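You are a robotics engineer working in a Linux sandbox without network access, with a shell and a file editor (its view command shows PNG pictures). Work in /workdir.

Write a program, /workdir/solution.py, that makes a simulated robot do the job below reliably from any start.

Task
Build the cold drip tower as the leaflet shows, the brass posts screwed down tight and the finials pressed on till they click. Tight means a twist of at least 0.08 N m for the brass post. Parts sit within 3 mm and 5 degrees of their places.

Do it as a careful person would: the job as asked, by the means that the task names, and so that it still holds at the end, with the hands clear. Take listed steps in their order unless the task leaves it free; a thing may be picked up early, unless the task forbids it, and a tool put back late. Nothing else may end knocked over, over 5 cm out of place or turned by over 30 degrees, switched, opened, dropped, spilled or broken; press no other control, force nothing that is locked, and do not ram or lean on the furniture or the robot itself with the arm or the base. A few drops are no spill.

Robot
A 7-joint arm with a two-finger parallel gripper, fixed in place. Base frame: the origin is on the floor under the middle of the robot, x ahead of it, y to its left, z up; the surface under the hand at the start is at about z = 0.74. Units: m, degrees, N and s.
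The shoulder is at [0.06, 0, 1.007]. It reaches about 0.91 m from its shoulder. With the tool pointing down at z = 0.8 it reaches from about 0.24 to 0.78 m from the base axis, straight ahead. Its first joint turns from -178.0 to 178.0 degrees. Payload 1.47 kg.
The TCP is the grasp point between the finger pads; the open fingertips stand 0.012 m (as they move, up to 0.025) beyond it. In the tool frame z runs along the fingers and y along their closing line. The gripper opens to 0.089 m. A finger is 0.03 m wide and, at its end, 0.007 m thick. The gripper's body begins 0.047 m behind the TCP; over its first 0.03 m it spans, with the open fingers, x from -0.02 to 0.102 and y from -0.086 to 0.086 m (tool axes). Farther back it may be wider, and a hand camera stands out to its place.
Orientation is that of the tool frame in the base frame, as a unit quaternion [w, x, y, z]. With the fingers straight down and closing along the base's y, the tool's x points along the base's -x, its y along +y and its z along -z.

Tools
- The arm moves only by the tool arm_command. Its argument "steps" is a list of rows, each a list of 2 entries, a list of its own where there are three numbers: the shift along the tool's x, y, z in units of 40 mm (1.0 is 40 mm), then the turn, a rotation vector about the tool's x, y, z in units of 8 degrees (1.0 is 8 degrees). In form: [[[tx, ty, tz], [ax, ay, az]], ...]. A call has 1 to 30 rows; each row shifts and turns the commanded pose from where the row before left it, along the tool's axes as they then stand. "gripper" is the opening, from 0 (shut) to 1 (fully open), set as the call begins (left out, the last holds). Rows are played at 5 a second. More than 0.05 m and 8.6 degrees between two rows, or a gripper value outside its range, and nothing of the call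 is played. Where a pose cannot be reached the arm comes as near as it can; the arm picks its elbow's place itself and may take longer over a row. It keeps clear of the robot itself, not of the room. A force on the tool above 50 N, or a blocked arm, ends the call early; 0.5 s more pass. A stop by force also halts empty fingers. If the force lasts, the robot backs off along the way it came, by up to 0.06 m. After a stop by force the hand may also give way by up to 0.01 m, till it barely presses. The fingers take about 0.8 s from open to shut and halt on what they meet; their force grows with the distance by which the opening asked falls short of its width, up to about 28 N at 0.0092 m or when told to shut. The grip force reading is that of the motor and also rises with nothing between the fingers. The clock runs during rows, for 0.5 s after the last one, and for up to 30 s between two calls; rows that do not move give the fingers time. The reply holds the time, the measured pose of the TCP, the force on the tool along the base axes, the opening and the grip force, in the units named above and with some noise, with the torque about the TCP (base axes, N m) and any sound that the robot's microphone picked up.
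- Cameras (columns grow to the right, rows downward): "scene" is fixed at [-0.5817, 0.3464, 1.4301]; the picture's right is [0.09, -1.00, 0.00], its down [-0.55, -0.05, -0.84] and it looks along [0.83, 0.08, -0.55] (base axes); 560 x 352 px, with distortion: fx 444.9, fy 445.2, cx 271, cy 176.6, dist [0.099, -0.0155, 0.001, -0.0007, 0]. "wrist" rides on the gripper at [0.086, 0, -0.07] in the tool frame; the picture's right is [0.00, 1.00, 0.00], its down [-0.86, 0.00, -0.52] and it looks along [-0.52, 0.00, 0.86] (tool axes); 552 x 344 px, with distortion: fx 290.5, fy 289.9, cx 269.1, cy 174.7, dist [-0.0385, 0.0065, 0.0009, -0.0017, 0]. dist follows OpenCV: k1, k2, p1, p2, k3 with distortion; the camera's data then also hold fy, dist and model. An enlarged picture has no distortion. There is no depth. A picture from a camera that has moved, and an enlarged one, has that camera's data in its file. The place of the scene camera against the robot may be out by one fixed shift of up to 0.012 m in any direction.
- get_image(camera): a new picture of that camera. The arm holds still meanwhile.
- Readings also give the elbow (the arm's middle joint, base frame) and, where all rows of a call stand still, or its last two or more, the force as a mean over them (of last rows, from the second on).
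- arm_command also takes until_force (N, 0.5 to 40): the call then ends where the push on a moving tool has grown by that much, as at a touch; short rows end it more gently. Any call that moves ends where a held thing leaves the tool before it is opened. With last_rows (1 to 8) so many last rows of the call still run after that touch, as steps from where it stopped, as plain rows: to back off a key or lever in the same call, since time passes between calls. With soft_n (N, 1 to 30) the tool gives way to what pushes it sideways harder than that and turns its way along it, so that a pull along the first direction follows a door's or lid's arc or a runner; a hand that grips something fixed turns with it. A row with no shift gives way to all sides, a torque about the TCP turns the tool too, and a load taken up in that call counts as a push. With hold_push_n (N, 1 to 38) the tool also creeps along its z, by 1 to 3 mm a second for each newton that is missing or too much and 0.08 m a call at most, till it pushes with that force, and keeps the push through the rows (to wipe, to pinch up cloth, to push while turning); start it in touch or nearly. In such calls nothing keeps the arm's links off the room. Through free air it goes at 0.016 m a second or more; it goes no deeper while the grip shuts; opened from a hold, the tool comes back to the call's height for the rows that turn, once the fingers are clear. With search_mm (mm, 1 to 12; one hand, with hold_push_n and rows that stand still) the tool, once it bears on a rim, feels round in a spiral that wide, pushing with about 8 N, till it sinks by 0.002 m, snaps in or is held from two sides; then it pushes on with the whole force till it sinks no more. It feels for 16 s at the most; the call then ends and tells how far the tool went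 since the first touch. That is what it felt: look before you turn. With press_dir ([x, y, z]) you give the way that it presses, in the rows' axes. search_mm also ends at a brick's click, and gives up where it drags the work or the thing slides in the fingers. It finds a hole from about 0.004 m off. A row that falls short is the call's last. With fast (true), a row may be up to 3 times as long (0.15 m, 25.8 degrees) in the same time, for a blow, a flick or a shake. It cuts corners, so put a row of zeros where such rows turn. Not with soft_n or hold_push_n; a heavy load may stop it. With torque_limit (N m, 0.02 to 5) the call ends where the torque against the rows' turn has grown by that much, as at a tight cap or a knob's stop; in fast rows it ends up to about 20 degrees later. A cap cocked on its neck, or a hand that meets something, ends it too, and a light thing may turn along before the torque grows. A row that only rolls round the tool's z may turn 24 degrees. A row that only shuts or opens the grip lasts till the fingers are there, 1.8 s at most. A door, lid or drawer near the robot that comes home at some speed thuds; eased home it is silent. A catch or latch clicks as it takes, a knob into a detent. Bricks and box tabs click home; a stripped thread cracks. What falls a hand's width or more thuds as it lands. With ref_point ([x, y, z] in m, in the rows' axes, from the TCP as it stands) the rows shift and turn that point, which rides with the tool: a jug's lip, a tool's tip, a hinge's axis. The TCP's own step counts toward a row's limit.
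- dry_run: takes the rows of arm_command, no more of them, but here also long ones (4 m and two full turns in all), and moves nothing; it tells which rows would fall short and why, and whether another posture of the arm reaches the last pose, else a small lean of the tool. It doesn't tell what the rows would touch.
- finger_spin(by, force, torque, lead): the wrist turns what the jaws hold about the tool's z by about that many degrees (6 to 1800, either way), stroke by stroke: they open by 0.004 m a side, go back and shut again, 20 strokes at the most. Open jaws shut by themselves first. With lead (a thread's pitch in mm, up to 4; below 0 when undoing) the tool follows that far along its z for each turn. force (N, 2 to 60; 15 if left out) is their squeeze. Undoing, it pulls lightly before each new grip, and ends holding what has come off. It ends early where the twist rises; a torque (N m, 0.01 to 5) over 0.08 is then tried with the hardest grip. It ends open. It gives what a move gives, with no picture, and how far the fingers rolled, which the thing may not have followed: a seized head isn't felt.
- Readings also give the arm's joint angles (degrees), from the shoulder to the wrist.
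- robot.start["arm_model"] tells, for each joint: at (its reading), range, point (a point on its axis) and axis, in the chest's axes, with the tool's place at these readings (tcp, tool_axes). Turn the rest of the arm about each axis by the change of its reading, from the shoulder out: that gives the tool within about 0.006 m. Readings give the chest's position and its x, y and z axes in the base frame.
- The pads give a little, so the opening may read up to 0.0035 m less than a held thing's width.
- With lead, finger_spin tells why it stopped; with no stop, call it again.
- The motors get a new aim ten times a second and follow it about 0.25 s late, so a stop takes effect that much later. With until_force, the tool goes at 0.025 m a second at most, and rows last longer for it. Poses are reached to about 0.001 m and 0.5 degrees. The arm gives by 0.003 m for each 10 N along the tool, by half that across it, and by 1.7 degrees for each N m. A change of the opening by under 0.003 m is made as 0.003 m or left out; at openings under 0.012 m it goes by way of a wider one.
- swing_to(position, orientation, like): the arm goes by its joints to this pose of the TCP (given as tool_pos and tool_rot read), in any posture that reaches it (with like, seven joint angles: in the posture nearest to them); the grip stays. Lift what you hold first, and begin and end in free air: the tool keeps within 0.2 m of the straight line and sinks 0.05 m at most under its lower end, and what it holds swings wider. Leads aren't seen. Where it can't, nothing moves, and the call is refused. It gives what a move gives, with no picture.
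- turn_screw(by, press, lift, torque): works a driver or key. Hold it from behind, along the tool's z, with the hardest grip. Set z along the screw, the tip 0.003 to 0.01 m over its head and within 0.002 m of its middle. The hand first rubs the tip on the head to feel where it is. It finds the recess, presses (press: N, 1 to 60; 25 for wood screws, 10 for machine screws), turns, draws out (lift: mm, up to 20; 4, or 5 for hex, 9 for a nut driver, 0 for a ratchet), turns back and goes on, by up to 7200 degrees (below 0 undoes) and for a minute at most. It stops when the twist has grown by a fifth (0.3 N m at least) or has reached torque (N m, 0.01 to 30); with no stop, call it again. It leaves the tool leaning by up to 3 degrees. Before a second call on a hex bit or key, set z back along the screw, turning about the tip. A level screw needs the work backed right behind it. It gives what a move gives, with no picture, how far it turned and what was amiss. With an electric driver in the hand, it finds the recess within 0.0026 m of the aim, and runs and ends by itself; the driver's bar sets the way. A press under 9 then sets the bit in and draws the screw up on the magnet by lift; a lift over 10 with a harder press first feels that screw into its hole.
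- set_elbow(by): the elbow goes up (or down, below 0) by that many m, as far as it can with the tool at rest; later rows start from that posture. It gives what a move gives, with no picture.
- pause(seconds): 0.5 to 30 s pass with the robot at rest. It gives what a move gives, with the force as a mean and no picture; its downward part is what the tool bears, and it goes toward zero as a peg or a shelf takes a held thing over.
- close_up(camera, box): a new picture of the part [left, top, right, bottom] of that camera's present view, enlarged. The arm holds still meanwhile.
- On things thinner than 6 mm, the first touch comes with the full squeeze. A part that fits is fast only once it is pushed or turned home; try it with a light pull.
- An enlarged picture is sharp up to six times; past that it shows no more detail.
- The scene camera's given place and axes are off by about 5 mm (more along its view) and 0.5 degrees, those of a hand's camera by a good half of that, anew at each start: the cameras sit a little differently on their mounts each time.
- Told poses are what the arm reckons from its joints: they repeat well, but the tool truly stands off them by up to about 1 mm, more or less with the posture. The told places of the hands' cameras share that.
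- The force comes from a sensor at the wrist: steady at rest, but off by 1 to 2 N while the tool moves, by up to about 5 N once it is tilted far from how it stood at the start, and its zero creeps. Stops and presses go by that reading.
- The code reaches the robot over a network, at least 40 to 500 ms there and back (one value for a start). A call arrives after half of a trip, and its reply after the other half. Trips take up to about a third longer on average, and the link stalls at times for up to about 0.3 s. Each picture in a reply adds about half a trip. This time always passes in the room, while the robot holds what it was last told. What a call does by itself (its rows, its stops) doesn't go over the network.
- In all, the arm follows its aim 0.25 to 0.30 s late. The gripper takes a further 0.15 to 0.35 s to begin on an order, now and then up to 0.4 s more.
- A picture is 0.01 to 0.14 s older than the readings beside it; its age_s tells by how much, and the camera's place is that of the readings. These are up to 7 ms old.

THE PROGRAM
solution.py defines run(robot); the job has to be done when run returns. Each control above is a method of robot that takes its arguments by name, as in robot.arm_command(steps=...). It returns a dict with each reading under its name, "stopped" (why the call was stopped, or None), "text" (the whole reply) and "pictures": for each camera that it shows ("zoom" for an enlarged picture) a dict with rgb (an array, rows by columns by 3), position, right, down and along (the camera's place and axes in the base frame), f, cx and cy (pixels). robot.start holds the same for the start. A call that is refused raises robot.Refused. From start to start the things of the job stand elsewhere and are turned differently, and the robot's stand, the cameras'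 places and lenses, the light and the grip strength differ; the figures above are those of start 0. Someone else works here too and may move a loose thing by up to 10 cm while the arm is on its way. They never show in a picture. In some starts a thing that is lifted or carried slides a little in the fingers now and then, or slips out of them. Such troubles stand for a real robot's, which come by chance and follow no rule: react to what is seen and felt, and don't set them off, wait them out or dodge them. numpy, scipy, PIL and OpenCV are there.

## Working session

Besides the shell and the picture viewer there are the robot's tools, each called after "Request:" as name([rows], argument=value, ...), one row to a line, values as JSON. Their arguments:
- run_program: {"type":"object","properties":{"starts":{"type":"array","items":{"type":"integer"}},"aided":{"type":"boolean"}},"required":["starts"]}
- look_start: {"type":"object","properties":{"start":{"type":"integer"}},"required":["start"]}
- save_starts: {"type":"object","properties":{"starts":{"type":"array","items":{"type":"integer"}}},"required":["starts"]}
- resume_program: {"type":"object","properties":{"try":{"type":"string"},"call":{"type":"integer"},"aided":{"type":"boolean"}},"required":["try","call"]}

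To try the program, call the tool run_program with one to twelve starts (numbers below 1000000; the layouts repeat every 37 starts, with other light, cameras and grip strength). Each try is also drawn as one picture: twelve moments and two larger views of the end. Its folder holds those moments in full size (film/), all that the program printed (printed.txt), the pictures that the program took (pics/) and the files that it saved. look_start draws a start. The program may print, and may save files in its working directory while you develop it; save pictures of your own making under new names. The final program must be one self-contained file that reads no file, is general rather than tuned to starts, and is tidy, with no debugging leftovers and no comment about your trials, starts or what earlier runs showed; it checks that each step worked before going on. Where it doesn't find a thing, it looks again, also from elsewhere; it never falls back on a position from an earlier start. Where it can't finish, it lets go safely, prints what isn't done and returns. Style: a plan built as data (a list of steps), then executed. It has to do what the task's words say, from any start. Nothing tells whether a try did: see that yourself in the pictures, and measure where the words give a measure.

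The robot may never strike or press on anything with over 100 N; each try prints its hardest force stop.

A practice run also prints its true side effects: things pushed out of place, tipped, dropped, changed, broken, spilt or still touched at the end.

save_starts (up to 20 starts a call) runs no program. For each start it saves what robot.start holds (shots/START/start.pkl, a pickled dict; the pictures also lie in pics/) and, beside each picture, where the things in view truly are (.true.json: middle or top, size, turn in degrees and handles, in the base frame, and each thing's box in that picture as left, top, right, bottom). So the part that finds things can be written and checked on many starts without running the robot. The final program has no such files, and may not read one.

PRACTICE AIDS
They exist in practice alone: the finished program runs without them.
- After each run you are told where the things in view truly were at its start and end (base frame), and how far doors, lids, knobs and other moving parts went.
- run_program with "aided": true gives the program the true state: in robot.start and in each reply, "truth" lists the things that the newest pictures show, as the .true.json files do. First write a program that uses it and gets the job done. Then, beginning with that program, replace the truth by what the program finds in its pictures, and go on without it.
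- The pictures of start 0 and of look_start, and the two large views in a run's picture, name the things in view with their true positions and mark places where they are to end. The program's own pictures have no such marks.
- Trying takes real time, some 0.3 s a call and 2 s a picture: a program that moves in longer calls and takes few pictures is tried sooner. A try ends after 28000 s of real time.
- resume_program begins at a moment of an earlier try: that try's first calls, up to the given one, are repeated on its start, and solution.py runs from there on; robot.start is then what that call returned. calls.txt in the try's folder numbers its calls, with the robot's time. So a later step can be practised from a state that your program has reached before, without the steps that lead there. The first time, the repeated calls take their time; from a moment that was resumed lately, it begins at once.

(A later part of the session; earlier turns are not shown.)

```bash
cd /workdir && sed -n 1,520p solution.py
```

```text
"""Builds the cold drip tower of the leaflet.

The wrist camera finds every thing by matching the edges of a model of it. The steps of PLAN are then done
one by one: look again, choose a hold that is free at both ends, carry, set down by touch, check.
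Lengths are in metres and angles in degrees, except that shapes and holds are written in millimetres.
"""
from collections import Counter, namedtuple
from contextlib import suppress
from copy import copy
from dataclasses import dataclass, replace
from functools import cache, cached_property, partial
from itertools import cycle, islice, product
from time import process_time

import cv2
import numpy as np
from scipy.ndimage import maximum_filter1d, uniform_filter1d
from scipy.spatial.transform import Rotation, Slerp

cv2.setNumThreads(1)

MM = 0.001
TABLE = 0.74
X, Y, Z = np.eye(3)


# ---------------------------------------------------------------- poses (4 x 4 matrices)

def shift(offset):
    pose = np.eye(4)
    pose[:3, 3] = offset
    return pose


def turn(axis, degrees=1.0):
    pose = np.eye(4)
    pose[:3, :3] = Rotation.from_rotvec(np.radians(degrees) * np.asarray(axis)).as_matrix()
    return pose


def inverse(pose):
    return np.linalg.inv(pose)


def carry(poses, points):
    """The points as moved by a pose, or by each of several."""
    return points @ np.swapaxes(poses[..., :3, :3], -1, -2) + poses[..., None, :3, 3]


def local(pose, points):
    """The points in the frame of the pose."""
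    return (points - pose[:3, 3]) @ pose[:3, :3]


def dot(a, b):
    return np.einsum("...i,...i->...", a, b)


def norm(vectors):
    return np.sqrt(dot(vectors, vectors))


def unit(vectors):
    return vectors / np.maximum(norm(vectors), 1e-12)[..., None]


def rotation_vector(start, end):
    return Rotation.from_matrix(start[:3, :3].T @ end[:3, :3]).as_rotvec(degrees=True)


def angle(a, b):
    return np.degrees(np.arccos(np.clip(dot(unit(a), unit(b)), -1, 1)))


def azimuth_of(vector):
    return np.degrees(np.arctan2(vector[1], vector[0]))


def spread_out(items, count):
    """About that many of the items, from all over them."""
    return items[np.arange(len(items)) * 0.618 % 1 * len(items) < count]


def spaced(start, end, step):
    """Middles of equal pieces, none longer than step, of the line from start to end."""
    count = max(1, int(np.ceil(np.linalg.norm(np.subtract(end, start)) / step)))
    return np.linspace(start, end, 2 * count + 1)[1::2]


# ---------------------------------------------------------------- solids

class Outline:
    """Signed distance to closed plane curves, negative inside."""
    MARGIN = 100

    def __init__(self, loops):
        corners = np.vstack(loops)
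        self.cell = max(0.25, float(np.ptp(corners, axis=0).max()) / 500)
        self.low = corners.min(0) - self.MARGIN
        size = ((corners.max(0) + self.MARGIN - self.low) / self.cell).astype(int)
        inside = np.zeros(size[::-1], np.uint8)
        cv2.fillPoly(inside, [np.int32(16 * (loop - self.low) / self.cell) for loop in loops], 1, shift=4)
        outer, inner = (cv2.distanceTransform(m, cv2.DIST_L2, 5) for m in (1 - inside, inside))
        self.table = np.int16(np.round(20 * (outer - inner + inside)))

    def __call__(self, a, b):
        column, row = ((v / (MM * self.cell) + float(0.5 - low / self.cell)).clip(0, size - 1).astype(np.int32)
                       for v, low, size in zip((a, b), self.low, self.table.shape[::-1]))
        return self.table.take(row * self.table.shape[1] + column) * np.float32(MM * self.cell / 20)


class Piece:
    """A simple solid. Each short bit of its `edges` is four vectors: place, run, and the normals of the two faces."""

    @cached_property
    def ball(self):
        """The centre and the radius of a ball round it."""
        points = self.edges[:, 0] * MM
        centre = (points.min(0) + points.max(0)) / 2
        return centre, norm(points - centre).max()

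    def blocks(self, points, rays):
        """Whether the ray from each of the points meets it."""
        centre, reach = self.ball
        nearest = dot(centre - points, rays)
        near = (norm(points + nearest[:, None] * rays - centre) < reach) & (nearest > -reach)
        if near.any():
            steps = np.float32(nearest[near, None] + spaced(-reach, reach, max(0.0025, reach / 25))).clip(0)
            probes = np.float32(points[near].T)[..., None] + steps * np.float32(rays[near].T)[..., None]
            near[near] = self.distance(np.moveaxis(probes, 0, -1)).min(1) < -0.0001
        return near


class Turned(Piece):
    """A body of revolution about z; the profile (r, z) runs with the material on its left."""

    def __init__(self, profile, place=np.eye(4), glass=False):
        profile = np.array(profile, float)
        self.place, self.glass = place, glass
        self.outline = Outline([profile, profile * [-1, 1]])
        step = np.clip(np.ptp(profile, axis=0).max() / 20, 1.5, 4)
        normals = unit(np.diff(profile, axis=0))[:, ::-1] * [1, -1]
        edges = []
        for corner, before, after in zip(profile[1:], normals, normals[1:]):
            around = spaced(0, 2 * np.pi, min(step / corner[0], 0.4))
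            level = self.swept([2 * np.pi * corner[0] / len(around), 0], around + np.pi / 2)
            edges.append([self.swept(corner, around), level, self.swept(before, around), self.swept(after, around)])
        around, half = np.radians(np.arange(0, 360, 7.5)), np.radians(3.75)
        for start, end, normal in zip(profile, profile[1:], normals):
            points = spaced(start, end, step)
            for point in points:
                edges.append([self.swept(point, around), self.swept((end - start) / len(points), around),
                              self.swept(normal, around - half), self.swept(normal, around + half)])
        self.edges = np.concatenate([np.stack(edge, 1) for edge in edges])

    @staticmethod
    def swept(point, around):
        return np.column_stack([point[0] * np.cos(around), point[0] * np.sin(around), point[1] + 0 * around])

    def distance(self, points):
        return self.outline(np.sqrt(points[..., 0] ** 2 + points[..., 1] ** 2), points[..., 2])


class Slab(Piece):
    """A plate from z = 0 to its thickness; the loops (x, y) run with the material on their left."""

    def __init__(self, loops, thickness, place=np.eye(4)):
        loops = [np.array(loop, float) for loop in loops]
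        self.place, self.half, self.glass = place, thickness * MM / 2, False
        self.outline = Outline(loops)
        step = max(3, np.ptp(loops[0], axis=0).max() / 40)
        edges = []
        for loop in loops:
            corners = np.column_stack([loop, np.zeros(len(loop))])
            ends = np.roll(corners, -1, axis=0)
            normals = np.cross(unit(ends - corners), Z)
            for start, end, normal, before in zip(corners, ends, normals, np.roll(normals, 1, axis=0)):
                points, heights = spaced(start, end, step), spaced(0, thickness, step)
                for point in points:
                    edges.append([point, (end - start) / len(points), normal, -Z])
                    edges.append([point + thickness * Z, (end - start) / len(points), normal, Z])
                edges += [[start + z * Z, thickness / len(heights) * Z, before, normal] for z in heights]
        self.edges = np.array(edges)

    def distance(self, points):
        beside = self.outline(points[..., 0], points[..., 1])
        above = np.abs(points[..., 2] - self.half) - self.half
        return np.minimum(np.maximum(beside, above), 0) + np.sqrt(beside.clip(0) ** 2 + above.clip(0) ** 2)


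class Shape:
    """A solid made of pieces, and of faint ones that aren't looked for in pictures.

    It looks the same after a turn by `period` about z (0: after any turn).
    """

    def __init__(self, *pieces, faint=(), period=0):
        self.pieces, self.period = (*pieces, *faint), period
        edges = []
        for piece in pieces:
            placed = piece.edges @ piece.place[:3, :3].T
            placed[:, 0] = placed[:, 0] * MM + piece.place[:3, 3]
            edges.append(placed)
        self.points, self.ways, *self.normals = np.concatenate(edges).transpose(1, 0, 2)
        self.sharp = angle(*self.normals) > 35
        self.outward = unit(sum(self.normals))
        self.skin = self.points[np.unique(np.round(self.points / 0.006), axis=0, return_index=True)[1]]
        self.core = 0.35 * self.skin.mean(0) + 0.65 * spread_out(self.skin, 17)
        self.filling = 0.15 * self.skin.mean(0) + 0.85 * spread_out(self.skin, 50)
        self.height = self.points[:, 2].max()
        self.radius = norm(self.points[:, :2]).max()
        self.size = np.hypot(2 * self.radius, self.height)

    def distance(self, points):
        return np.min([piece.distance(local(piece.place, points)) for piece in self.pieces], axis=0)

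    def resting(self, tilt, spin=0):
        """Its pose on a level support at z = 0, with its middle over the origin."""
        pose = turn(Y, tilt) @ turn(Z, spin) @ shift(-self.height / 2 * Z)
        return shift(-carry(pose, self.points)[:, 2].min() * Z) @ pose

    @cached_property
    def stable_tilts(self):
        """The tilts at which it stays on a level support; upright comes first."""
        tilts = [0]
        if not self.period:
            section = np.float32([norm(self.points[:, :2]), self.points[:, 2]]).T
            hull = cv2.approxPolyDP(cv2.convexHull(np.vstack([section, section * np.float32([-1, 1])])), 3e-4, True)
            mass = [0, self.skin[:, 2].mean()]
            for start, end in zip(hull[:, 0], np.roll(hull[:, 0], -1, axis=0)):
                way = unit(end - start)
                tilt = np.degrees(np.arctan2(abs(way[1]), way[0]))
                footing = min(way @ (mass - start), way @ (end - mass))
                if way[1] > -0.01 and way[0] < 0.99 and footing > 0.08 * self.resting(tilt)[2, 3]:
                    tilts.append(tilt)
        return tilts

    @cache
    def attitudes(self, tilt, step):
        """Resting poses, `step` degrees apart, that give all the ways it can look at that tilt."""
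        yaws = spaced(0, 360, step / max(np.sin(np.radians(tilt)), 1e-6))
        return [turn(Z, yaw) @ self.resting(tilt, spin - yaw) for yaw in yaws for spin in spaced(0, self.period, step)]


@dataclass(eq=False)
class Thing:
    """A shape in a place; the origin of a part is the middle of its foot."""
    kind: str
    pose: np.ndarray

    @property
    def shape(self):
        return SHAPES[self.kind]

    @property
    def middle(self):
        return self.pose[:3, 3] + self.pose[:3, 2] * self.shape.height / 2

    @property
    def skin(self):
        return carry(self.pose, self.shape.skin)

    def distance(self, points):
        return self.shape.distance(local(self.pose, points))


def arc(radius, first, last, centre=(0, 0)):
    around = np.radians(spaced(first, last, min(20, 170 / radius)))
    return np.column_stack([np.cos(around), np.sin(around)]) * radius + centre


def rectangle(left, near, right, far):
    return [(left, near), (right, near), (right, far), (left, far)]


def pegs(radius, height, feet):
    peg = Turned([(0, 0), (radius, 0), (radius, height - 1), (radius - 1, height), (0, height)])
    for foot in feet:
        peg.place = shift(np.array(foot) * MM)
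        yield copy(peg)


def post(shoulder):
    top = shoulder + 23
    return Shape(Turned([(0, 14), (4.5, 14), (4.5, 0), (8.4, 0), (9, 0.6), (9, shoulder - 0.6), (8.4, shoulder),
                         (4, shoulder), (4, top - 2), (2.5, top), (0, top)]))


def yoke(bore):
    arm = np.vstack([arc(31.5, -60, -24.4), [(28.7, -13), (62, -13)], arc(13, -90, 90, (62, 0)),
                     [(62, 13), (28.7, 13)], arc(31.5, 24.4, 60)])
    thirds = [turn(Z, degrees)[:2, :2].T for degrees in (0, 120, 240)]
    holes = [arc(5, 360, 0, (62, 0)) @ third for third in thirds]
    return Shape(Slab([np.vstack([arm @ third for third in thirds]), arc(bore, 360, 0), *holes], 12), period=120)


CORNERS = [turn(Z, degrees) @ shift(62 * MM * X) for degrees in (0, 120, 240)]
SHAPES = {
    "base": Shape(Turned([(0, 0), (85, 0), (85, 22.5), (83.5, 24), (34.8, 24), (34.8, 30), (31, 30), (30, 24),
                          (0, 24)]),
                  *pegs(4, 13.2, [corner[:3, 3] / MM + 24 * Z for corner in CORNERS]), period=120),
    "rack": Shape(Slab([rectangle(-100, -95, 100, 95)], 12),
                  faint=pegs(3.7, 8, product((-70, 0, 70), (-65, 0, 65), [12])), period=180),
    "leaflet": Shape(Slab([rectangle(-210, 0, 210, 300)], 3, turn(X, 60)),
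                     Slab([rectangle(-210, 0, 210, 186)], 2), period=360),
    "robot": Shape(Turned([(0, 0), (70, 0), (70, 180), (95, 220), (95, 320), (0, 320)])),
    "headroom": Shape(Turned([(0, 0), (50, 0), (50, 130), (0, 130)])),  # kept free while a part may be on the tower
    "cup": Shape(Turned([(0, 0), (30, 0), (30, 7), (16, 7), (16, 37), (10.5, 37), (10.5, 7), (0, 7)])),
    "brass post": post(88),
    "black post": post(105),
    "walnut yoke": yoke(17.7),
    "maple yoke": yoke(9.8),
    "flask": Shape(Turned([(0, 0), (26.5, 0), (28, 1.5), (28, 45.5), (20, 62), (20, 72), (17.3, 72), (17, 62),
                           (0, 62)])),
    "brew cylinder": Shape(Turned([(0, 0), (16.5, 0), (16.5, 15), (27, 15), (27, 69), (23.6, 69), (23.6, 19),
                                   (0, 19)], glass=True),
                           Turned([(27, 20), (27, 18), (27.5, 18), (27.5, 23), (27, 23), (27, 20)])),
    "sieve": Shape(Turned([(0, 0), (20.3, 0), (22, 2), (22, 34), (27, 34), (27, 43), (19.5, 43), (18.4, 42),
                           (18.2, 3), (0, 3)])),
    "spreader": Shape(Turned([(0, 0), (17.5, 0), (17.5, 8), (24, 8), (24, 17), (0, 17)])),
    "finial": Shape(Turned([(0, 12), (4.3, 12), (4.3, 1.2), (5.5, 0), (8.5, 0), (9, 0.5), (9, 12.5), (8.5, 12.5),
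                            (10.5, 16.5), (10.5, 22), (8, 27), (3.5, 29), (0, 29)])),
    "valve": Shape(Turned([(0, 0), (1.5, 0), (3, 13), (8, 13), (9, 14), (9, 30), (19, 30), (19, 38.4), (18.4, 39),
                           (6, 39), (6, 47.5), (4.5, 49), (0, 49)])),
    "water cylinder": Shape(Turned([(7, 5), (7, 0), (29, 0), (29, 10), (7, 10), (7, 5)]),
                            Turned([(29, 10), (29, 68), (26.3, 68), (26.3, 10)], glass=True)),
    "lid": Shape(Turned([(0, 0), (25, 0), (25, 6.6), (28.9, 6.6), (28.9, 11.8), (28, 13), (8, 13), (10, 19), (10, 27),
                         (8, 29), (0, 29)])),
}


# ---------------------------------------------------------------- the hand

FINGER = np.array([(0, 0), (8, 0), (8, -19), (13, -19), (14, -36), (24, -40), (34, -55), (34, -75), (0, -75)]) * MM
FINGER_HALF_WIDTH = 0.016
WIDEST = 0.089


def fingertip(opening):
    """How far the fingertips stand beyond the TCP: they swing on links of 55 mm."""
    return np.sqrt(0.055 ** 2 - (opening / 2 - 0.0089) ** 2) - 0.0294


def finger_sections(opening, outline, count):
    """Sections through both fingers, in the tool frame."""
    y, z = (outline + [opening / 2, fingertip(opening)]).T
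    return np.array([np.column_stack([x + 0 * y, side * y, z]) for side in (-1, 1)
                     for x in np.linspace(-FINGER_HALF_WIDTH, FINGER_HALF_WIDTH, count)])


# ---------------------------------------------------------------- pictures

class View:
    """An undistorted picture of the wrist camera; `mount` corrects the camera's told place."""

    def __init__(self, picture, tool, opening, mount):
        self.rgb = np.uint8(picture["rgb"])
        self.f, self.centre = picture["f"], np.array([picture["cx"], picture["cy"]])
        self.told, self.mount = camera_pose(picture), mount
        self.pose = self.told @ mount
        self.fields = {}
        blocked = np.ones(self.rgb.shape[:2], np.uint8)
        blocked[3:-3, 3:-3] = 0
        grown = FINGER + 0.001 * np.sign(FINGER - [0.004, -0.01])
        for section in carry(tool, finger_sections(opening, grown, 17)):
            cv2.fillPoly(blocked, [np.int32(self.project(section))], 1)
        self.open = cv2.dilate(blocked, np.ones((5, 5))) == 0

    @property
    def eye(self):
        return self.pose[:3, 3]

    def project(self, points):
        points = local(self.pose, points)
        return points[..., :2] / points[..., 2:].clip(0.01) * self.f + self.centre

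    def project_shifted(self, points, offsets):
        """The points' pixels after each of many shifts."""
        x, y, z = (np.float32(shifts)[:, None] + np.float32(places)
                   for shifts, places in zip((offsets @ self.pose[:3, :3]).T, local(self.pose, points).T))
        scale = np.float32(self.f) / z.clip(0.01)
        return np.moveaxis([x * scale, y * scale] + np.float32(self.centre)[:, None, None], 0, -1)

    def across(self, points, ways):
        """Vectors in the picture, square to the edges that run through these points and as long as they look."""
        return (self.project(points + MM * ways) - self.project(points))[:, ::-1] * [1, -1]

    def pixel_size(self, point):
        return max(0.01, (point - self.eye) @ self.pose[:3, 2]) / self.f

    def shows(self, points):
        return lookup(self.open, self.project(points))

    def edge_field(self, scale):
        """Per pixel: the doubled direction of its edge, as long as the edge is clear, and whether it is in sight."""
        if scale not in self.fields:
            small = cv2.resize(np.float32(self.rgb), None, fx=1 / scale, fy=1 / scale, interpolation=cv2.INTER_AREA)
            small = cv2.GaussianBlur(np.sqrt(small + 20), (0, 0), 0.7)
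            small -= 0.6 * small.mean(2, keepdims=True)
            gx, gy = (cv2.Sobel(small, -1, *order, scale=0.125) for order in ((1, 0), (0, 1)))
            xx, yy, xy = (cv2.GaussianBlur((a * b).sum(2), (0, 0), 0.7) for a, b in ((gx, gx), (gy, gy), (gx, gy)))
            energy = xx + yy + 4 * np.percentile(xx + yy, 30) + 0.0015
            sight = cv2.resize(np.float32(self.open), small.shape[1::-1], interpolation=cv2.INTER_AREA) > 0.99
            field = np.dstack([xx - yy, 2 * xy, energy]) * (sight / energy)[..., None]
            self.fields[scale] = np.int8(np.round(100 * field))
        return self.fields[scale]

    def without(self, things):
        """The same view with the pixels of these things out of sight."""
        view, free = copy(self), np.uint8(self.open)
        for thing in things:
            if self.shows(thing.skin).any():
                cv2.fillConvexPoly(free, cv2.convexHull(np.int32(self.project(thing.skin) + 0.5)), 0)
        view.open = cv2.erode(free, np.ones((3, 3))) > 0
        return view

    @cached_property
    def soft(self):
        """The picture at half its size."""
        return cv2.pyrDown(self.rgb)


def colour(rgb):
    """The logarithms of green over red, of green over blue, and of green."""
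    logs = np.log(rgb + np.float32(4))
    return logs[..., 1:2] - logs[..., [0, 2, 1]] * np.float32([1, 1, 0])


def camera_pose(picture):
    pose = shift(picture["position"])
    pose[:3, :3] = Rotation.from_matrix(np.column_stack([picture[k] for k in ("right", "down", "along")])).as_matrix()
    return pose


def lookup(image, pixels):
    column, row = ((pixels[..., i] + 0.5).clip(0, image.shape[1 - i] - 1).astype(np.int32) for i in (0, 1))
    return image.reshape(-1, *image.shape[2:]).take(row * image.shape[1] + column, axis=0)


def stitched(whole, tiles):
    """The whole picture at twice its size, with the detail of the enlarged tiles."""
    sharp = dict(whole, f=2 * whole["f"], cx=2 * whole["cx"], cy=2 * whole["cy"])
    size = 2 * np.array(whole["rgb"].shape[1::-1])

    def laid(picture, image):
        scale = sharp["f"] / picture["f"]
        onto = [[scale, 0, sharp["cx"] - scale * picture["cx"]], [0, scale, sharp["cy"] - scale * picture["cy"]]]
        return cv2.warpAffine(np.float32(image), np.array(onto), size, flags=cv2.INTER_CUBIC)

    coarse = laid(whole, whole["rgb"])
    total, weights = 0.01 * coarse, 0.01
    for tile in tiles:
        inner = np.pad(np.ones(np.array(tile["rgb"].shape[:2]) - 6, np.uint8), 3)
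        weight = laid(tile, cv2.distanceTransform(inner, cv2.DIST_C, 3).clip(0, 30))[..., None].clip(0)
        detail = laid(tile, tile["rgb"])
        total = total + weight * detail * (coarse * weight).sum((0, 1)) / (detail * weight).sum((0, 1))
        weights = weights + weight
    return dict(sharp, rgb=(total / weights + 0.5).clip(0, 255))


# ---------------------------------------------------------------- matching models to pictures

def hidden(points, eye, blockers):
    rays, behind = unit(eye - points), np.zeros(len(points), bool)
    for blocker in blockers:
        ways = blocker.middle - points
        if (dot(ways, ways) - dot(ways, rays) ** 2 < blocker.shape.size ** 2 / 4).any():
            for piece in (piece for piece in blocker.shape.pieces if not piece.glass):
                frame = blocker.pose @ piece.place
                behind[~behind] = piece.blocks(local(frame, points[~behind]), rays[~behind] @ frame[:3, :3])
    return behind


def contour(thing, eye, blockers=(), most=400):
    """Points on the edges that the thing shows to the eye, and the edges' runs; those within its outline count less."""
    shape, axes = thing.shape, thing.pose[:3, :3]
    toward = (eye - thing.pose[:3, 3]) @ axes - shape.points
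    first, second = (dot(normals, toward) > 0 for normals in shape.normals)
    drawn = spread_out(np.flatnonzero((first != second) | (shape.sharp & first)), most)
    lifted = carry(thing.pose, shape.points[drawn] + 0.0006 * shape.outward[drawn])
    seen = ~hidden(lifted, eye, [thing, *(other for other in blockers if other is not thing)])
    drawn, lifted = drawn[seen], lifted[seen]
    inner = (first & second)[drawn] | hidden(lifted, 2 * lifted - eye, [thing])
    return carry(thing.pose, shape.points[drawn]), shape.ways[drawn] @ axes.T * np.where(inner, 0.25, 1)[:, None]


def agreement(thing, views, blockers=(), offsets=np.zeros((1, 3)), slack=0.001, fewest=0.3):
    """For each shift of the thing: how well the pictures show its edges, from 0 (by chance) to 1.

    With less of it in sight than `fewest` whole contours, the value falls off.
    """
    total, sight = np.zeros((2, len(offsets)))
    for view in views:
        if not view.shows(thing.skin[::10]).any():
            continue
        points, ways = contour(thing, view.eye, blockers, 400 if len(offsets) < 30 else 130)
        if len(points) < 8:
            continue
        across, pixels = view.across(points, ways), view.project_shifted(points, offsets)
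        (nx, ny), weights = unit(across).T, norm(across) / norm(across).sum() * lookup(view.open, pixels)
        scale = 2 ** (round(2 * np.log2(max(1, slack / view.pixel_size(thing.middle)))) / 2)
        doubled_x, doubled_y, clear = np.moveaxis(lookup(view.edge_field(scale), (pixels + 0.5) / scale - 0.5), -1, 0)
        total += (weights * (doubled_x * (nx * nx - ny * ny) + doubled_y * (2 * nx * ny))).sum(1) / 100
        sight += (weights * clear).sum(1) / 100
    return total / np.maximum(sight, fewest)


def nearest_edges(view, pixels, across, reach):
    """How far along `across` the likeliest edge lies from each pixel, and how clear it is."""
    steps = np.arange(-int(2 * reach) - 4, int(2 * reach) + 5) / 2
    line = np.float32(pixels[:, None] + steps[:, None] * across[:, None])
    side = np.float32(across[:, None, ::-1] * [1, -1])
    colours = np.mean([cv2.remap(view.rgb, line + k * side, None, cv2.INTER_CUBIC) for k in range(-2, 3)], axis=0)
    colours = cv2.GaussianBlur(colours, (5, 1), 1.0)
    slope = norm(colours[:, 2:] - colours[:, :-2])
    before, middle, after = slope[:, :-2], slope[:, 1:-1], slope[:, 2:]
    places = steps[2:-2] + (before - after) / np.minimum(before - 2 * middle + after, -1e-6) / 4
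    clear = np.where((middle >= before) & (middle > after), middle ** 2 / (middle ** 2 + 50), 0)
    best = np.argmax(clear * np.exp(-2 * (places.clip(-99, 99) / reach) ** 2), axis=1)
    rows = np.arange(len(best))
```

```bash
cd /workdir && cat > /tmp/unused.py <<'E'
import ast,re,sys
src=open('solution.py').read()
t=ast.parse(src)
names=set()
for n in ast.walk(t):
    if isinstance(n,(ast.FunctionDef,ast.ClassDef)): names.add(n.name)
    elif isinstance(n,ast.Name) and isinstance(n.ctx,ast.Store): names.add(n.id)
    elif isinstance(n,ast.Attribute) and isinstance(n.ctx,ast.Store): names.add(n.attr)
    elif isinstance(n,(ast.Import,ast.ImportFrom)):
        for a in n.names: names.add(a.asname or a.name)
    elif isinstance(n,ast.arg): names.add(n.arg)
for n in sorted(names):
    if len(re.findall(r'\b'+re.escape(n)+r'\b',src))<2: print('unused',n)
# per function unused locals/args
for f in ast.walk(t):
    if isinstance(f,ast.FunctionDef):
        st={n.id for n in ast.walk(f) if isinstance(n,ast.Name) and isinstance(n.ctx,ast.Store)}|{a.arg for a in f.args.args}
        ld={n.id for n in ast.walk(f) if isinstance(n,ast.Name) and isinstance(n.ctx,ast.Load)}
        for n in st-ld-{'_','self'}: print('local',f.name,n)
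E
python3 /tmp/unused.py; grep -n "truth\|open(" solution.py | head; cp solution.py /tmp/final_v1.py
```

```text
unused __call__
```

Request:
run_program(starts=[29,32,33,34,35,36])

```text
start 29: the program ran to its end; ended at 2186 s after 792 calls; force stops 0; side effects: none; picture: runs/041_start29/film.png
truly, at the start (base frame, m): black post middle [0.205, 0.672, 0.816], turned -45.0 degrees; black post middle [0.255, 0.622, 0.816], turned -45.0 degrees; black post middle [0.304, 0.573, 0.816], turned -45.0 degrees; walnut yoke middle [0.642, 0.265, 0.746], turned 144.0 degrees; maple yoke middle [0.77, 0.131, 0.746], turned 135.0 degrees; amber flask middle [0.652, 0.045, 0.776], turned -44.0 degrees; brew cylinder middle [0.324, 0.168, 0.774], turned -156.0 degrees; steel sieve middle [0.569, 0.101, 0.761], turned -94.0 degrees; china spreader middle [0.474, 0.048, 0.748], turned 49.0 degrees; drip valve middle [0.024, 0.531, 0.764], turned -178.0 degrees; water cylinder middle [0.277, 0.416, 0.774], turned 63.0 degrees; walnut lid middle [0.135, 0.727, 0.754], turned -155.0 degrees; brass post middle [0.159, 0.626, 0.807], turned -45.0 degrees; brass finial middle [0.369, 0.603, 0.75], turned 168.0 degrees; brass post middle [0.209, 0.576, 0.807], turned -45.0 degrees; brass finial middle [0.14, 0.488, 0.75], turned -91.0 degrees
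truly, at the end (base frame, m): black post middle [0.404, 0.272, 0.928], turned 28.0 degrees; black post middle [0.327, 0.347, 0.928], turned -67.0 degrees; black post middle [0.431, 0.376, 0.928], turned -62.0 degrees; walnut yoke middle [0.372, 0.336, 0.858], turned 76.0 degrees; maple yoke middle [0.392, 0.316, 0.975], turned -165.0 degrees; amber flask middle [0.387, 0.331, 0.8], turned -1.0 degrees; brew cylinder middle [0.388, 0.333, 0.884], turned -124.0 degrees; steel sieve middle [0.388, 0.332, 0.906], turned -58.0 degrees; china spreader middle [0.388, 0.331, 0.928], turned 85.0 degrees; drip valve middle [0.387, 0.332, 0.976], turned 139.0 degrees; water cylinder middle [0.388, 0.332, 1.024], turned 35.0 degrees; walnut lid middle [0.387, 0.332, 1.066], turned -60.0 degrees; brass post middle [0.327, 0.347, 0.82], turned -62.0 degrees; brass finial middle [0.404, 0.272, 0.996], turned 51.0 degrees; brass post middle [0.404, 0.272, 0.82], turned -82.0 degrees; brass finial middle [0.327, 0.347, 0.996], turned 110.0 degrees
Trying to put the maple yoke: the maple yoke slipped out of the fingers.
Trying to put the finial at corner 1: the finial didn't go home.
Trying to put the finial at corner 1: the finial didn't go home.
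Trying to put the finial at corner 2: the finial slipped out of the fingers.
Trying to put the finial at corner 2: the finial didn't go home.
Trying to put the finial at corner 3: there was no room to take the finial to its place.
The tower is built.

start 32: the program ran to its end; ended at 1489 s after 557 calls; force stops 0; side effects: none; picture: runs/041_start32/film.png
truly, at the start (base frame, m): black post middle [0.681, 0.278, 0.816], turned -93.0 degrees; black post middle [0.677, 0.208, 0.816], turned -93.0 degrees; black post middle [0.673, 0.138, 0.816], turned -93.0 degrees; walnut yoke middle [0.625, -0.316, 0.746], turned -87.0 degrees; maple yoke middle [0.738, -0.492, 0.746], turned -119.0 degrees; amber flask middle [0.389, -0.049, 0.776], turned -4.0 degrees; brew cylinder middle [0.508, -0.298, 0.774], turned 143.0 degrees; steel sieve middle [0.427, -0.464, 0.761], turned 168.0 degrees; china spreader middle [0.406, -0.28, 0.748], turned -77.0 degrees; drip valve middle [0.436, -0.213, 0.764], turned 90.0 degrees; water cylinder middle [0.459, 0.427, 0.774], turned -58.0 degrees; walnut lid middle [0.454, 0.211, 0.754], turned 31.0 degrees; brass post middle [0.616, 0.282, 0.807], turned -93.0 degrees; brass finial middle [0.75, 0.079, 0.75], turned -136.0 degrees; brass post middle [0.612, 0.212, 0.807], turned -93.0 degrees; brass finial middle [0.709, 0.37, 0.75], turned 121.0 degrees
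truly, at the end (base frame, m): black post middle [0.622, -0.091, 0.928], turned 40.0 degrees; black post middle [0.529, -0.144, 0.928], turned -132.0 degrees; black post middle [0.529, -0.036, 0.928], turned -111.0 degrees; walnut yoke middle [0.576, -0.09, 0.858], turned -90.0 degrees; maple yoke middle [0.738, -0.492, 0.746], turned -119.0 degrees; amber flask middle [0.56, -0.09, 0.8], turned -2.0 degrees; brew cylinder middle [0.56, -0.09, 0.884], turned 171.0 degrees; steel sieve middle [0.56, -0.09, 0.906], turned -153.0 degrees; china spreader middle [0.559, -0.09, 0.928], turned -26.0 degrees; drip valve middle [0.436, -0.213, 0.764], turned 90.0 degrees; water cylinder middle [0.414, -0.348, 0.774], turned -143.0 degrees; walnut lid middle [0.454, 0.211, 0.754], turned 31.0 degrees; brass post middle [0.529, -0.144, 0.82], turned -134.0 degrees; brass finial middle [0.414, 0.307, 0.75], turned -93.0 degrees; brass post middle [0.529, -0.036, 0.82], turned -107.0 degrees; brass finial middle [0.709, 0.37, 0.75], turned 121.0 degrees
Trying to put the maple yoke: there was no room to take the maple yoke to its place.
Trying to put the maple yoke: there was no room to take the maple yoke to its place.
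Trying to put the maple yoke: there was no room to take the maple yoke to its place.
Trying to put the maple yoke: there was no room to take the maple yoke to its place.
Trying to put the maple yoke: there was no room to take the maple yoke to its place.
Trying to put the maple yoke: there was no room to take the maple yoke to its place.
Trying to put the maple yoke: there was no room to take the maple yoke to its place.
Trying to put the maple yoke: there was no room to take the maple yoke to its place.
Trying to put the maple yoke: there was no room to take the maple yoke to its place.
Trying to put the maple yoke: there was no room to take the maple yoke to its place.
Not done: put the maple yoke; put the finial at corner 1; press the finial at corner 1; put the finial at corner 2; press the finial at corner 2; put the finial at corner 3; press the finial at corner 3; put the valve; put the water cylinder; put the lid.

start 33: the program ran to its end; ended at 1997 s after 921 calls; force stops 0; side effects: none; picture: runs/041_start33/film.png
truly, at the start (base frame, m): black post middle [0.532, 0.413, 0.816], turned -85.0 degrees; black post middle [0.538, 0.344, 0.816], turned -85.0 degrees; black post middle [0.544, 0.274, 0.816], turned -85.0 degrees; walnut yoke middle [0.515, -0.13, 0.746], turned 170.0 degrees; maple yoke middle [0.578, -0.3, 0.746], turned -71.0 degrees; amber flask middle [0.265, -0.047, 0.776], turned -35.0 degrees; brew cylinder middle [0.551, 0.034, 0.774], turned -109.0 degrees; steel sieve middle [0.258, -0.243, 0.761], turned 166.0 degrees; china spreader middle [0.384, -0.267, 0.748], turned 122.0 degrees; drip valve middle [0.291, -0.14, 0.764], turned 162.0 degrees; water cylinder middle [0.409, 0.503, 0.774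], turned -15.0 degrees; walnut lid middle [0.306, 0.426, 0.754], turned -23.0 degrees; brass post middle [0.467, 0.408, 0.807], turned -85.0 degrees; brass finial middle [0.342, 0.283, 0.75], turned 86.0 degrees; brass post middle [0.474, 0.338, 0.807], turned -85.0 degrees; brass finial middle [0.545, 0.134, 0.75], turned 85.0 degrees
truly, at the end (base frame, m): black post middle [0.379, 0.114, 0.928], turned -104.0 degrees; black post middle [0.38, 0.007, 0.928], turned -123.0 degrees; black post middle [0.472, 0.061, 0.928], turned -102.0 degrees; walnut yoke middle [0.402, 0.047, 0.858], turned 150.0 degrees; maple yoke middle [0.402, 0.074, 0.975], turned 31.0 degrees; amber flask middle [0.41, 0.06, 0.8], turned -17.0 degrees; brew cylinder middle [0.411, 0.061, 0.884], turned -105.0 degrees; steel sieve middle [0.41, 0.061, 0.906], turned -137.0 degrees; china spreader middle [0.409, 0.061, 0.928], turned 168.0 degrees; drip valve middle [0.41, 0.06, 0.976], turned -171.0 degrees; water cylinder middle [0.41, 0.061, 1.024], turned -58.0 degrees; walnut lid middle [0.411, 0.061, 1.066], turned -72.0 degrees; brass post middle [0.379, 0.006, 0.82], turned -89.0 degrees; brass finial middle [0.379, 0.114, 0.996], turned 105.0 degrees; brass post middle [0.472, 0.06, 0.82], turned -107.0 degrees; brass finial middle [0.472, 0.061, 0.996], turned -76.0 degrees
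Trying to put the valve: the fingers didn't close on the valve as meant.
Trying to put the valve: no valve is found.
Trying to put the valve: the valve isn't seen where it was.
Trying to put the valve: the valve needs another hold.
The tower is built.

start 34: the program ran to its end; ended at 1726 s after 680 calls; force stops 0; side effects: none; picture: runs/041_start34/film.png
truly, at the start (base frame, m): black post middle [0.275, 0.602, 0.816], turned -45.0 degrees; black post middle [0.324, 0.552, 0.816], turned -45.0 degrees; black post middle [0.374, 0.503, 0.816], turned -45.0 degrees; walnut yoke middle [0.701, 0.193, 0.746], turned -33.0 degrees; maple yoke middle [0.82, 0.093, 0.746], turned 48.0 degrees; amber flask middle [0.67, -0.043, 0.776], turned -82.0 degrees; brew cylinder middle [0.581, 0.093, 0.774], turned 67.0 degrees; steel sieve middle [0.755, -0.135, 0.761], turned 59.0 degrees; china spreader middle [0.483, 0.003, 0.748], turned -13.0 degrees; drip valve middle [0.306, 0.322, 0.764], turned 153.0 degrees; water cylinder middle [0.111, 0.404, 0.774], turned -146.0 degrees; walnut lid middle [0.142, 0.621, 0.754], turned -121.0 degrees; brass post middle [0.229, 0.556, 0.807], turned -45.0 degrees; brass finial middle [0.032, 0.439, 0.75], turned -109.0 degrees; brass post middle [0.278, 0.506, 0.807], turned -45.0 degrees; brass finial middle [0.447, 0.535, 0.75], turned 174.0 degrees
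truly, at the end (base frame, m): black post middle [0.396, 0.274, 0.928], turned -80.0 degrees; black post middle [0.475, 0.2, 0.928], turned -80.0 degrees; black post middle [0.499, 0.305, 0.928], turned -68.0 degrees; walnut yoke middle [0.469, 0.271, 0.858], turned -43.0 degrees; maple yoke middle [0.468, 0.272, 0.975], turned -43.0 degrees; amber flask middle [0.458, 0.26, 0.8], turned -35.0 degrees; brew cylinder middle [0.459, 0.26, 0.884], turned 99.0 degrees; steel sieve middle [0.46, 0.26, 0.906], turned -72.0 degrees; china spreader middle [0.46, 0.261, 0.928], turned 23.0 degrees; drip valve middle [0.457, 0.261, 0.976], turned 132.0 degrees; water cylinder middle [0.458, 0.261, 1.024], turned 171.0 degrees; walnut lid middle [0.458, 0.261, 1.066], turned -166.0 degrees; brass post middle [0.397, 0.274, 0.82], turned -79.0 degrees; brass finial middle [0.499, 0.305, 0.996], turned -179.0 degrees; brass post middle [0.475, 0.201, 0.82], turned -88.0 degrees; brass finial middle [0.396, 0.274, 0.996], turned 131.0 degrees
Trying to put the black post at corner 1: the black post isn't seen in its place.
Trying to put the maple yoke: the maple yoke slipped out of the fingers.
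The tower is built.

start 35: the program ran to its end; ended at 1341 s after 551 calls; force stops 0; side effects: none; picture: runs/041_start35/film.png
truly, at the start (base frame, m): black post middle [0.626, 0.372, 0.816], turned -83.0 degrees; black post middle [0.634, 0.302, 0.816], turned -83.0 degrees; black post middle [0.643, 0.233, 0.816], turned -83.0 degrees; walnut yoke middle [0.614, -0.118, 0.746], turned -93.0 degrees; maple yoke middle [0.587, -0.313, 0.746], turned -34.0 degrees; amber flask middle [0.382, -0.228, 0.776], turned 82.0 degrees; brew cylinder middle [0.305, 0.016, 0.774], turned 0.0 degrees; steel sieve middle [0.387, -0.078, 0.761], turned -102.0 degrees; china spreader middle [0.305, -0.335, 0.748], turned -149.0 degrees; drip valve middle [0.329, 0.147, 0.764], turned 143.0 degrees; water cylinder middle [0.38, 0.357, 0.774], turned 154.0 degrees; walnut lid middle [0.469, 0.531, 0.754], turned 15.0 degrees; brass post middle [0.561, 0.364, 0.807], turned -83.0 degrees; brass finial middle [0.27, 0.382, 0.75], turned 113.0 degrees; brass post middle [0.57, 0.294, 0.807], turned -83.0 degrees; brass finial middle [0.377, 0.25, 0.75], turned -160.0 degrees
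truly, at the end (base frame, m): black post middle [0.522, 0.06, 0.928], turned 140.0 degrees; black post middle [0.429, 0.007, 0.928], turned -107.0 degrees; black post middle [0.429, 0.113, 0.928], turned -85.0 degrees; walnut yoke middle [0.475, 0.06, 0.858], turned -90.0 degrees; maple yoke middle [0.452, 0.074, 0.975], turned 30.0 degrees; amber flask middle [0.46, 0.06, 0.8], turned 120.0 degrees; brew cylinder middle [0.46, 0.06, 0.884], turned 50.0 degrees; steel sieve middle [0.46, 0.06, 0.906], turned -94.0 degrees; china spreader middle [0.46, 0.06, 0.928], turned -86.0 degrees; drip valve middle [0.461, 0.06, 0.976], turned 132.0 degrees; water cylinder middle [0.46, 0.06, 1.024], turned 119.0 degrees; walnut lid middle [0.46, 0.06, 1.066], turned -36.0 degrees; brass post middle [0.429, 0.006, 0.82], turned -116.0 degrees; brass finial middle [0.429, 0.007, 0.996], turned -85.0 degrees; brass post middle [0.429, 0.114, 0.82], turned -88.0 degrees; brass finial middle [0.522, 0.06, 0.996], turned -56.0 degrees
The tower is built.

start 36: the program ran to its end; ended at 1398 s after 569 calls; force stops 0; side effects: none; picture: runs/041_start36/film.png
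truly, at the start (base frame, m): black post middle [0.17, 0.691, 0.816], turned -47.0 degrees; black post middle [0.218, 0.64, 0.816], turned -47.0 degrees; black post middle [0.266, 0.589, 0.816], turned -47.0 degrees; walnut yoke middle [0.541, 0.264, 0.746], turned -36.0 degrees; maple yoke middle [0.67, 0.094, 0.746], turned -61.0 degrees; amber flask middle [0.295, 0.212, 0.776], turned 128.0 degrees; brew cylinder middle [0.562, 0.028, 0.774], turned -127.0 degrees; steel sieve middle [0.431, 0.198, 0.761], turned -88.0 degrees; china spreader middle [0.428, 0.069, 0.748], turned 79.0 degrees; drip valve middle [0.23, 0.294, 0.764], turned -160.0 degrees; water cylinder middle [0.0, 0.527, 0.774], turned 168.0 degrees; walnut lid middle [-0.06, 0.628, 0.754], turned -47.0 degrees; brass post middle [0.123, 0.647, 0.807], turned -47.0 degrees; brass finial middle [-0.082, 0.545, 0.75], turned -114.0 degrees; brass post middle [0.171, 0.596, 0.807], turned -47.0 degrees; brass finial middle [0.047, 0.723, 0.75], turned -8.0 degrees
truly, at the end (base frame, m): black post middle [0.37, 0.308, 0.928], turned 149.0 degrees; black post middle [0.294, 0.384, 0.928], turned -71.0 degrees; black post middle [0.397, 0.412, 0.928], turned -65.0 degrees; walnut yoke middle [0.364, 0.379, 0.858], turned -45.0 degrees; maple yoke middle [0.338, 0.372, 0.975], turned 75.0 degrees; amber flask middle [0.353, 0.367, 0.8], turned 161.0 degrees; brew cylinder middle [0.353, 0.368, 0.884], turned -79.0 degrees; steel sieve middle [0.353, 0.368, 0.906], turned -63.0 degrees; china spreader middle [0.353, 0.367, 0.928], turned 123.0 degrees; drip valve middle [0.353, 0.368, 0.976], turned 175.0 degrees; water cylinder middle [0.352, 0.368, 1.024], turned 124.0 degrees; walnut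 lid middle [0.353, 0.369, 1.066], turned -84.0 degrees; brass post middle [0.293, 0.383, 0.82], turned -67.0 degrees; brass finial middle [0.294, 0.384, 0.996], turned 111.0 degrees; brass post middle [0.397, 0.412, 0.82], turned -67.0 degrees; brass finial middle [0.37, 0.308, 0.996], turned -10.0 degrees
The tower is built.
```

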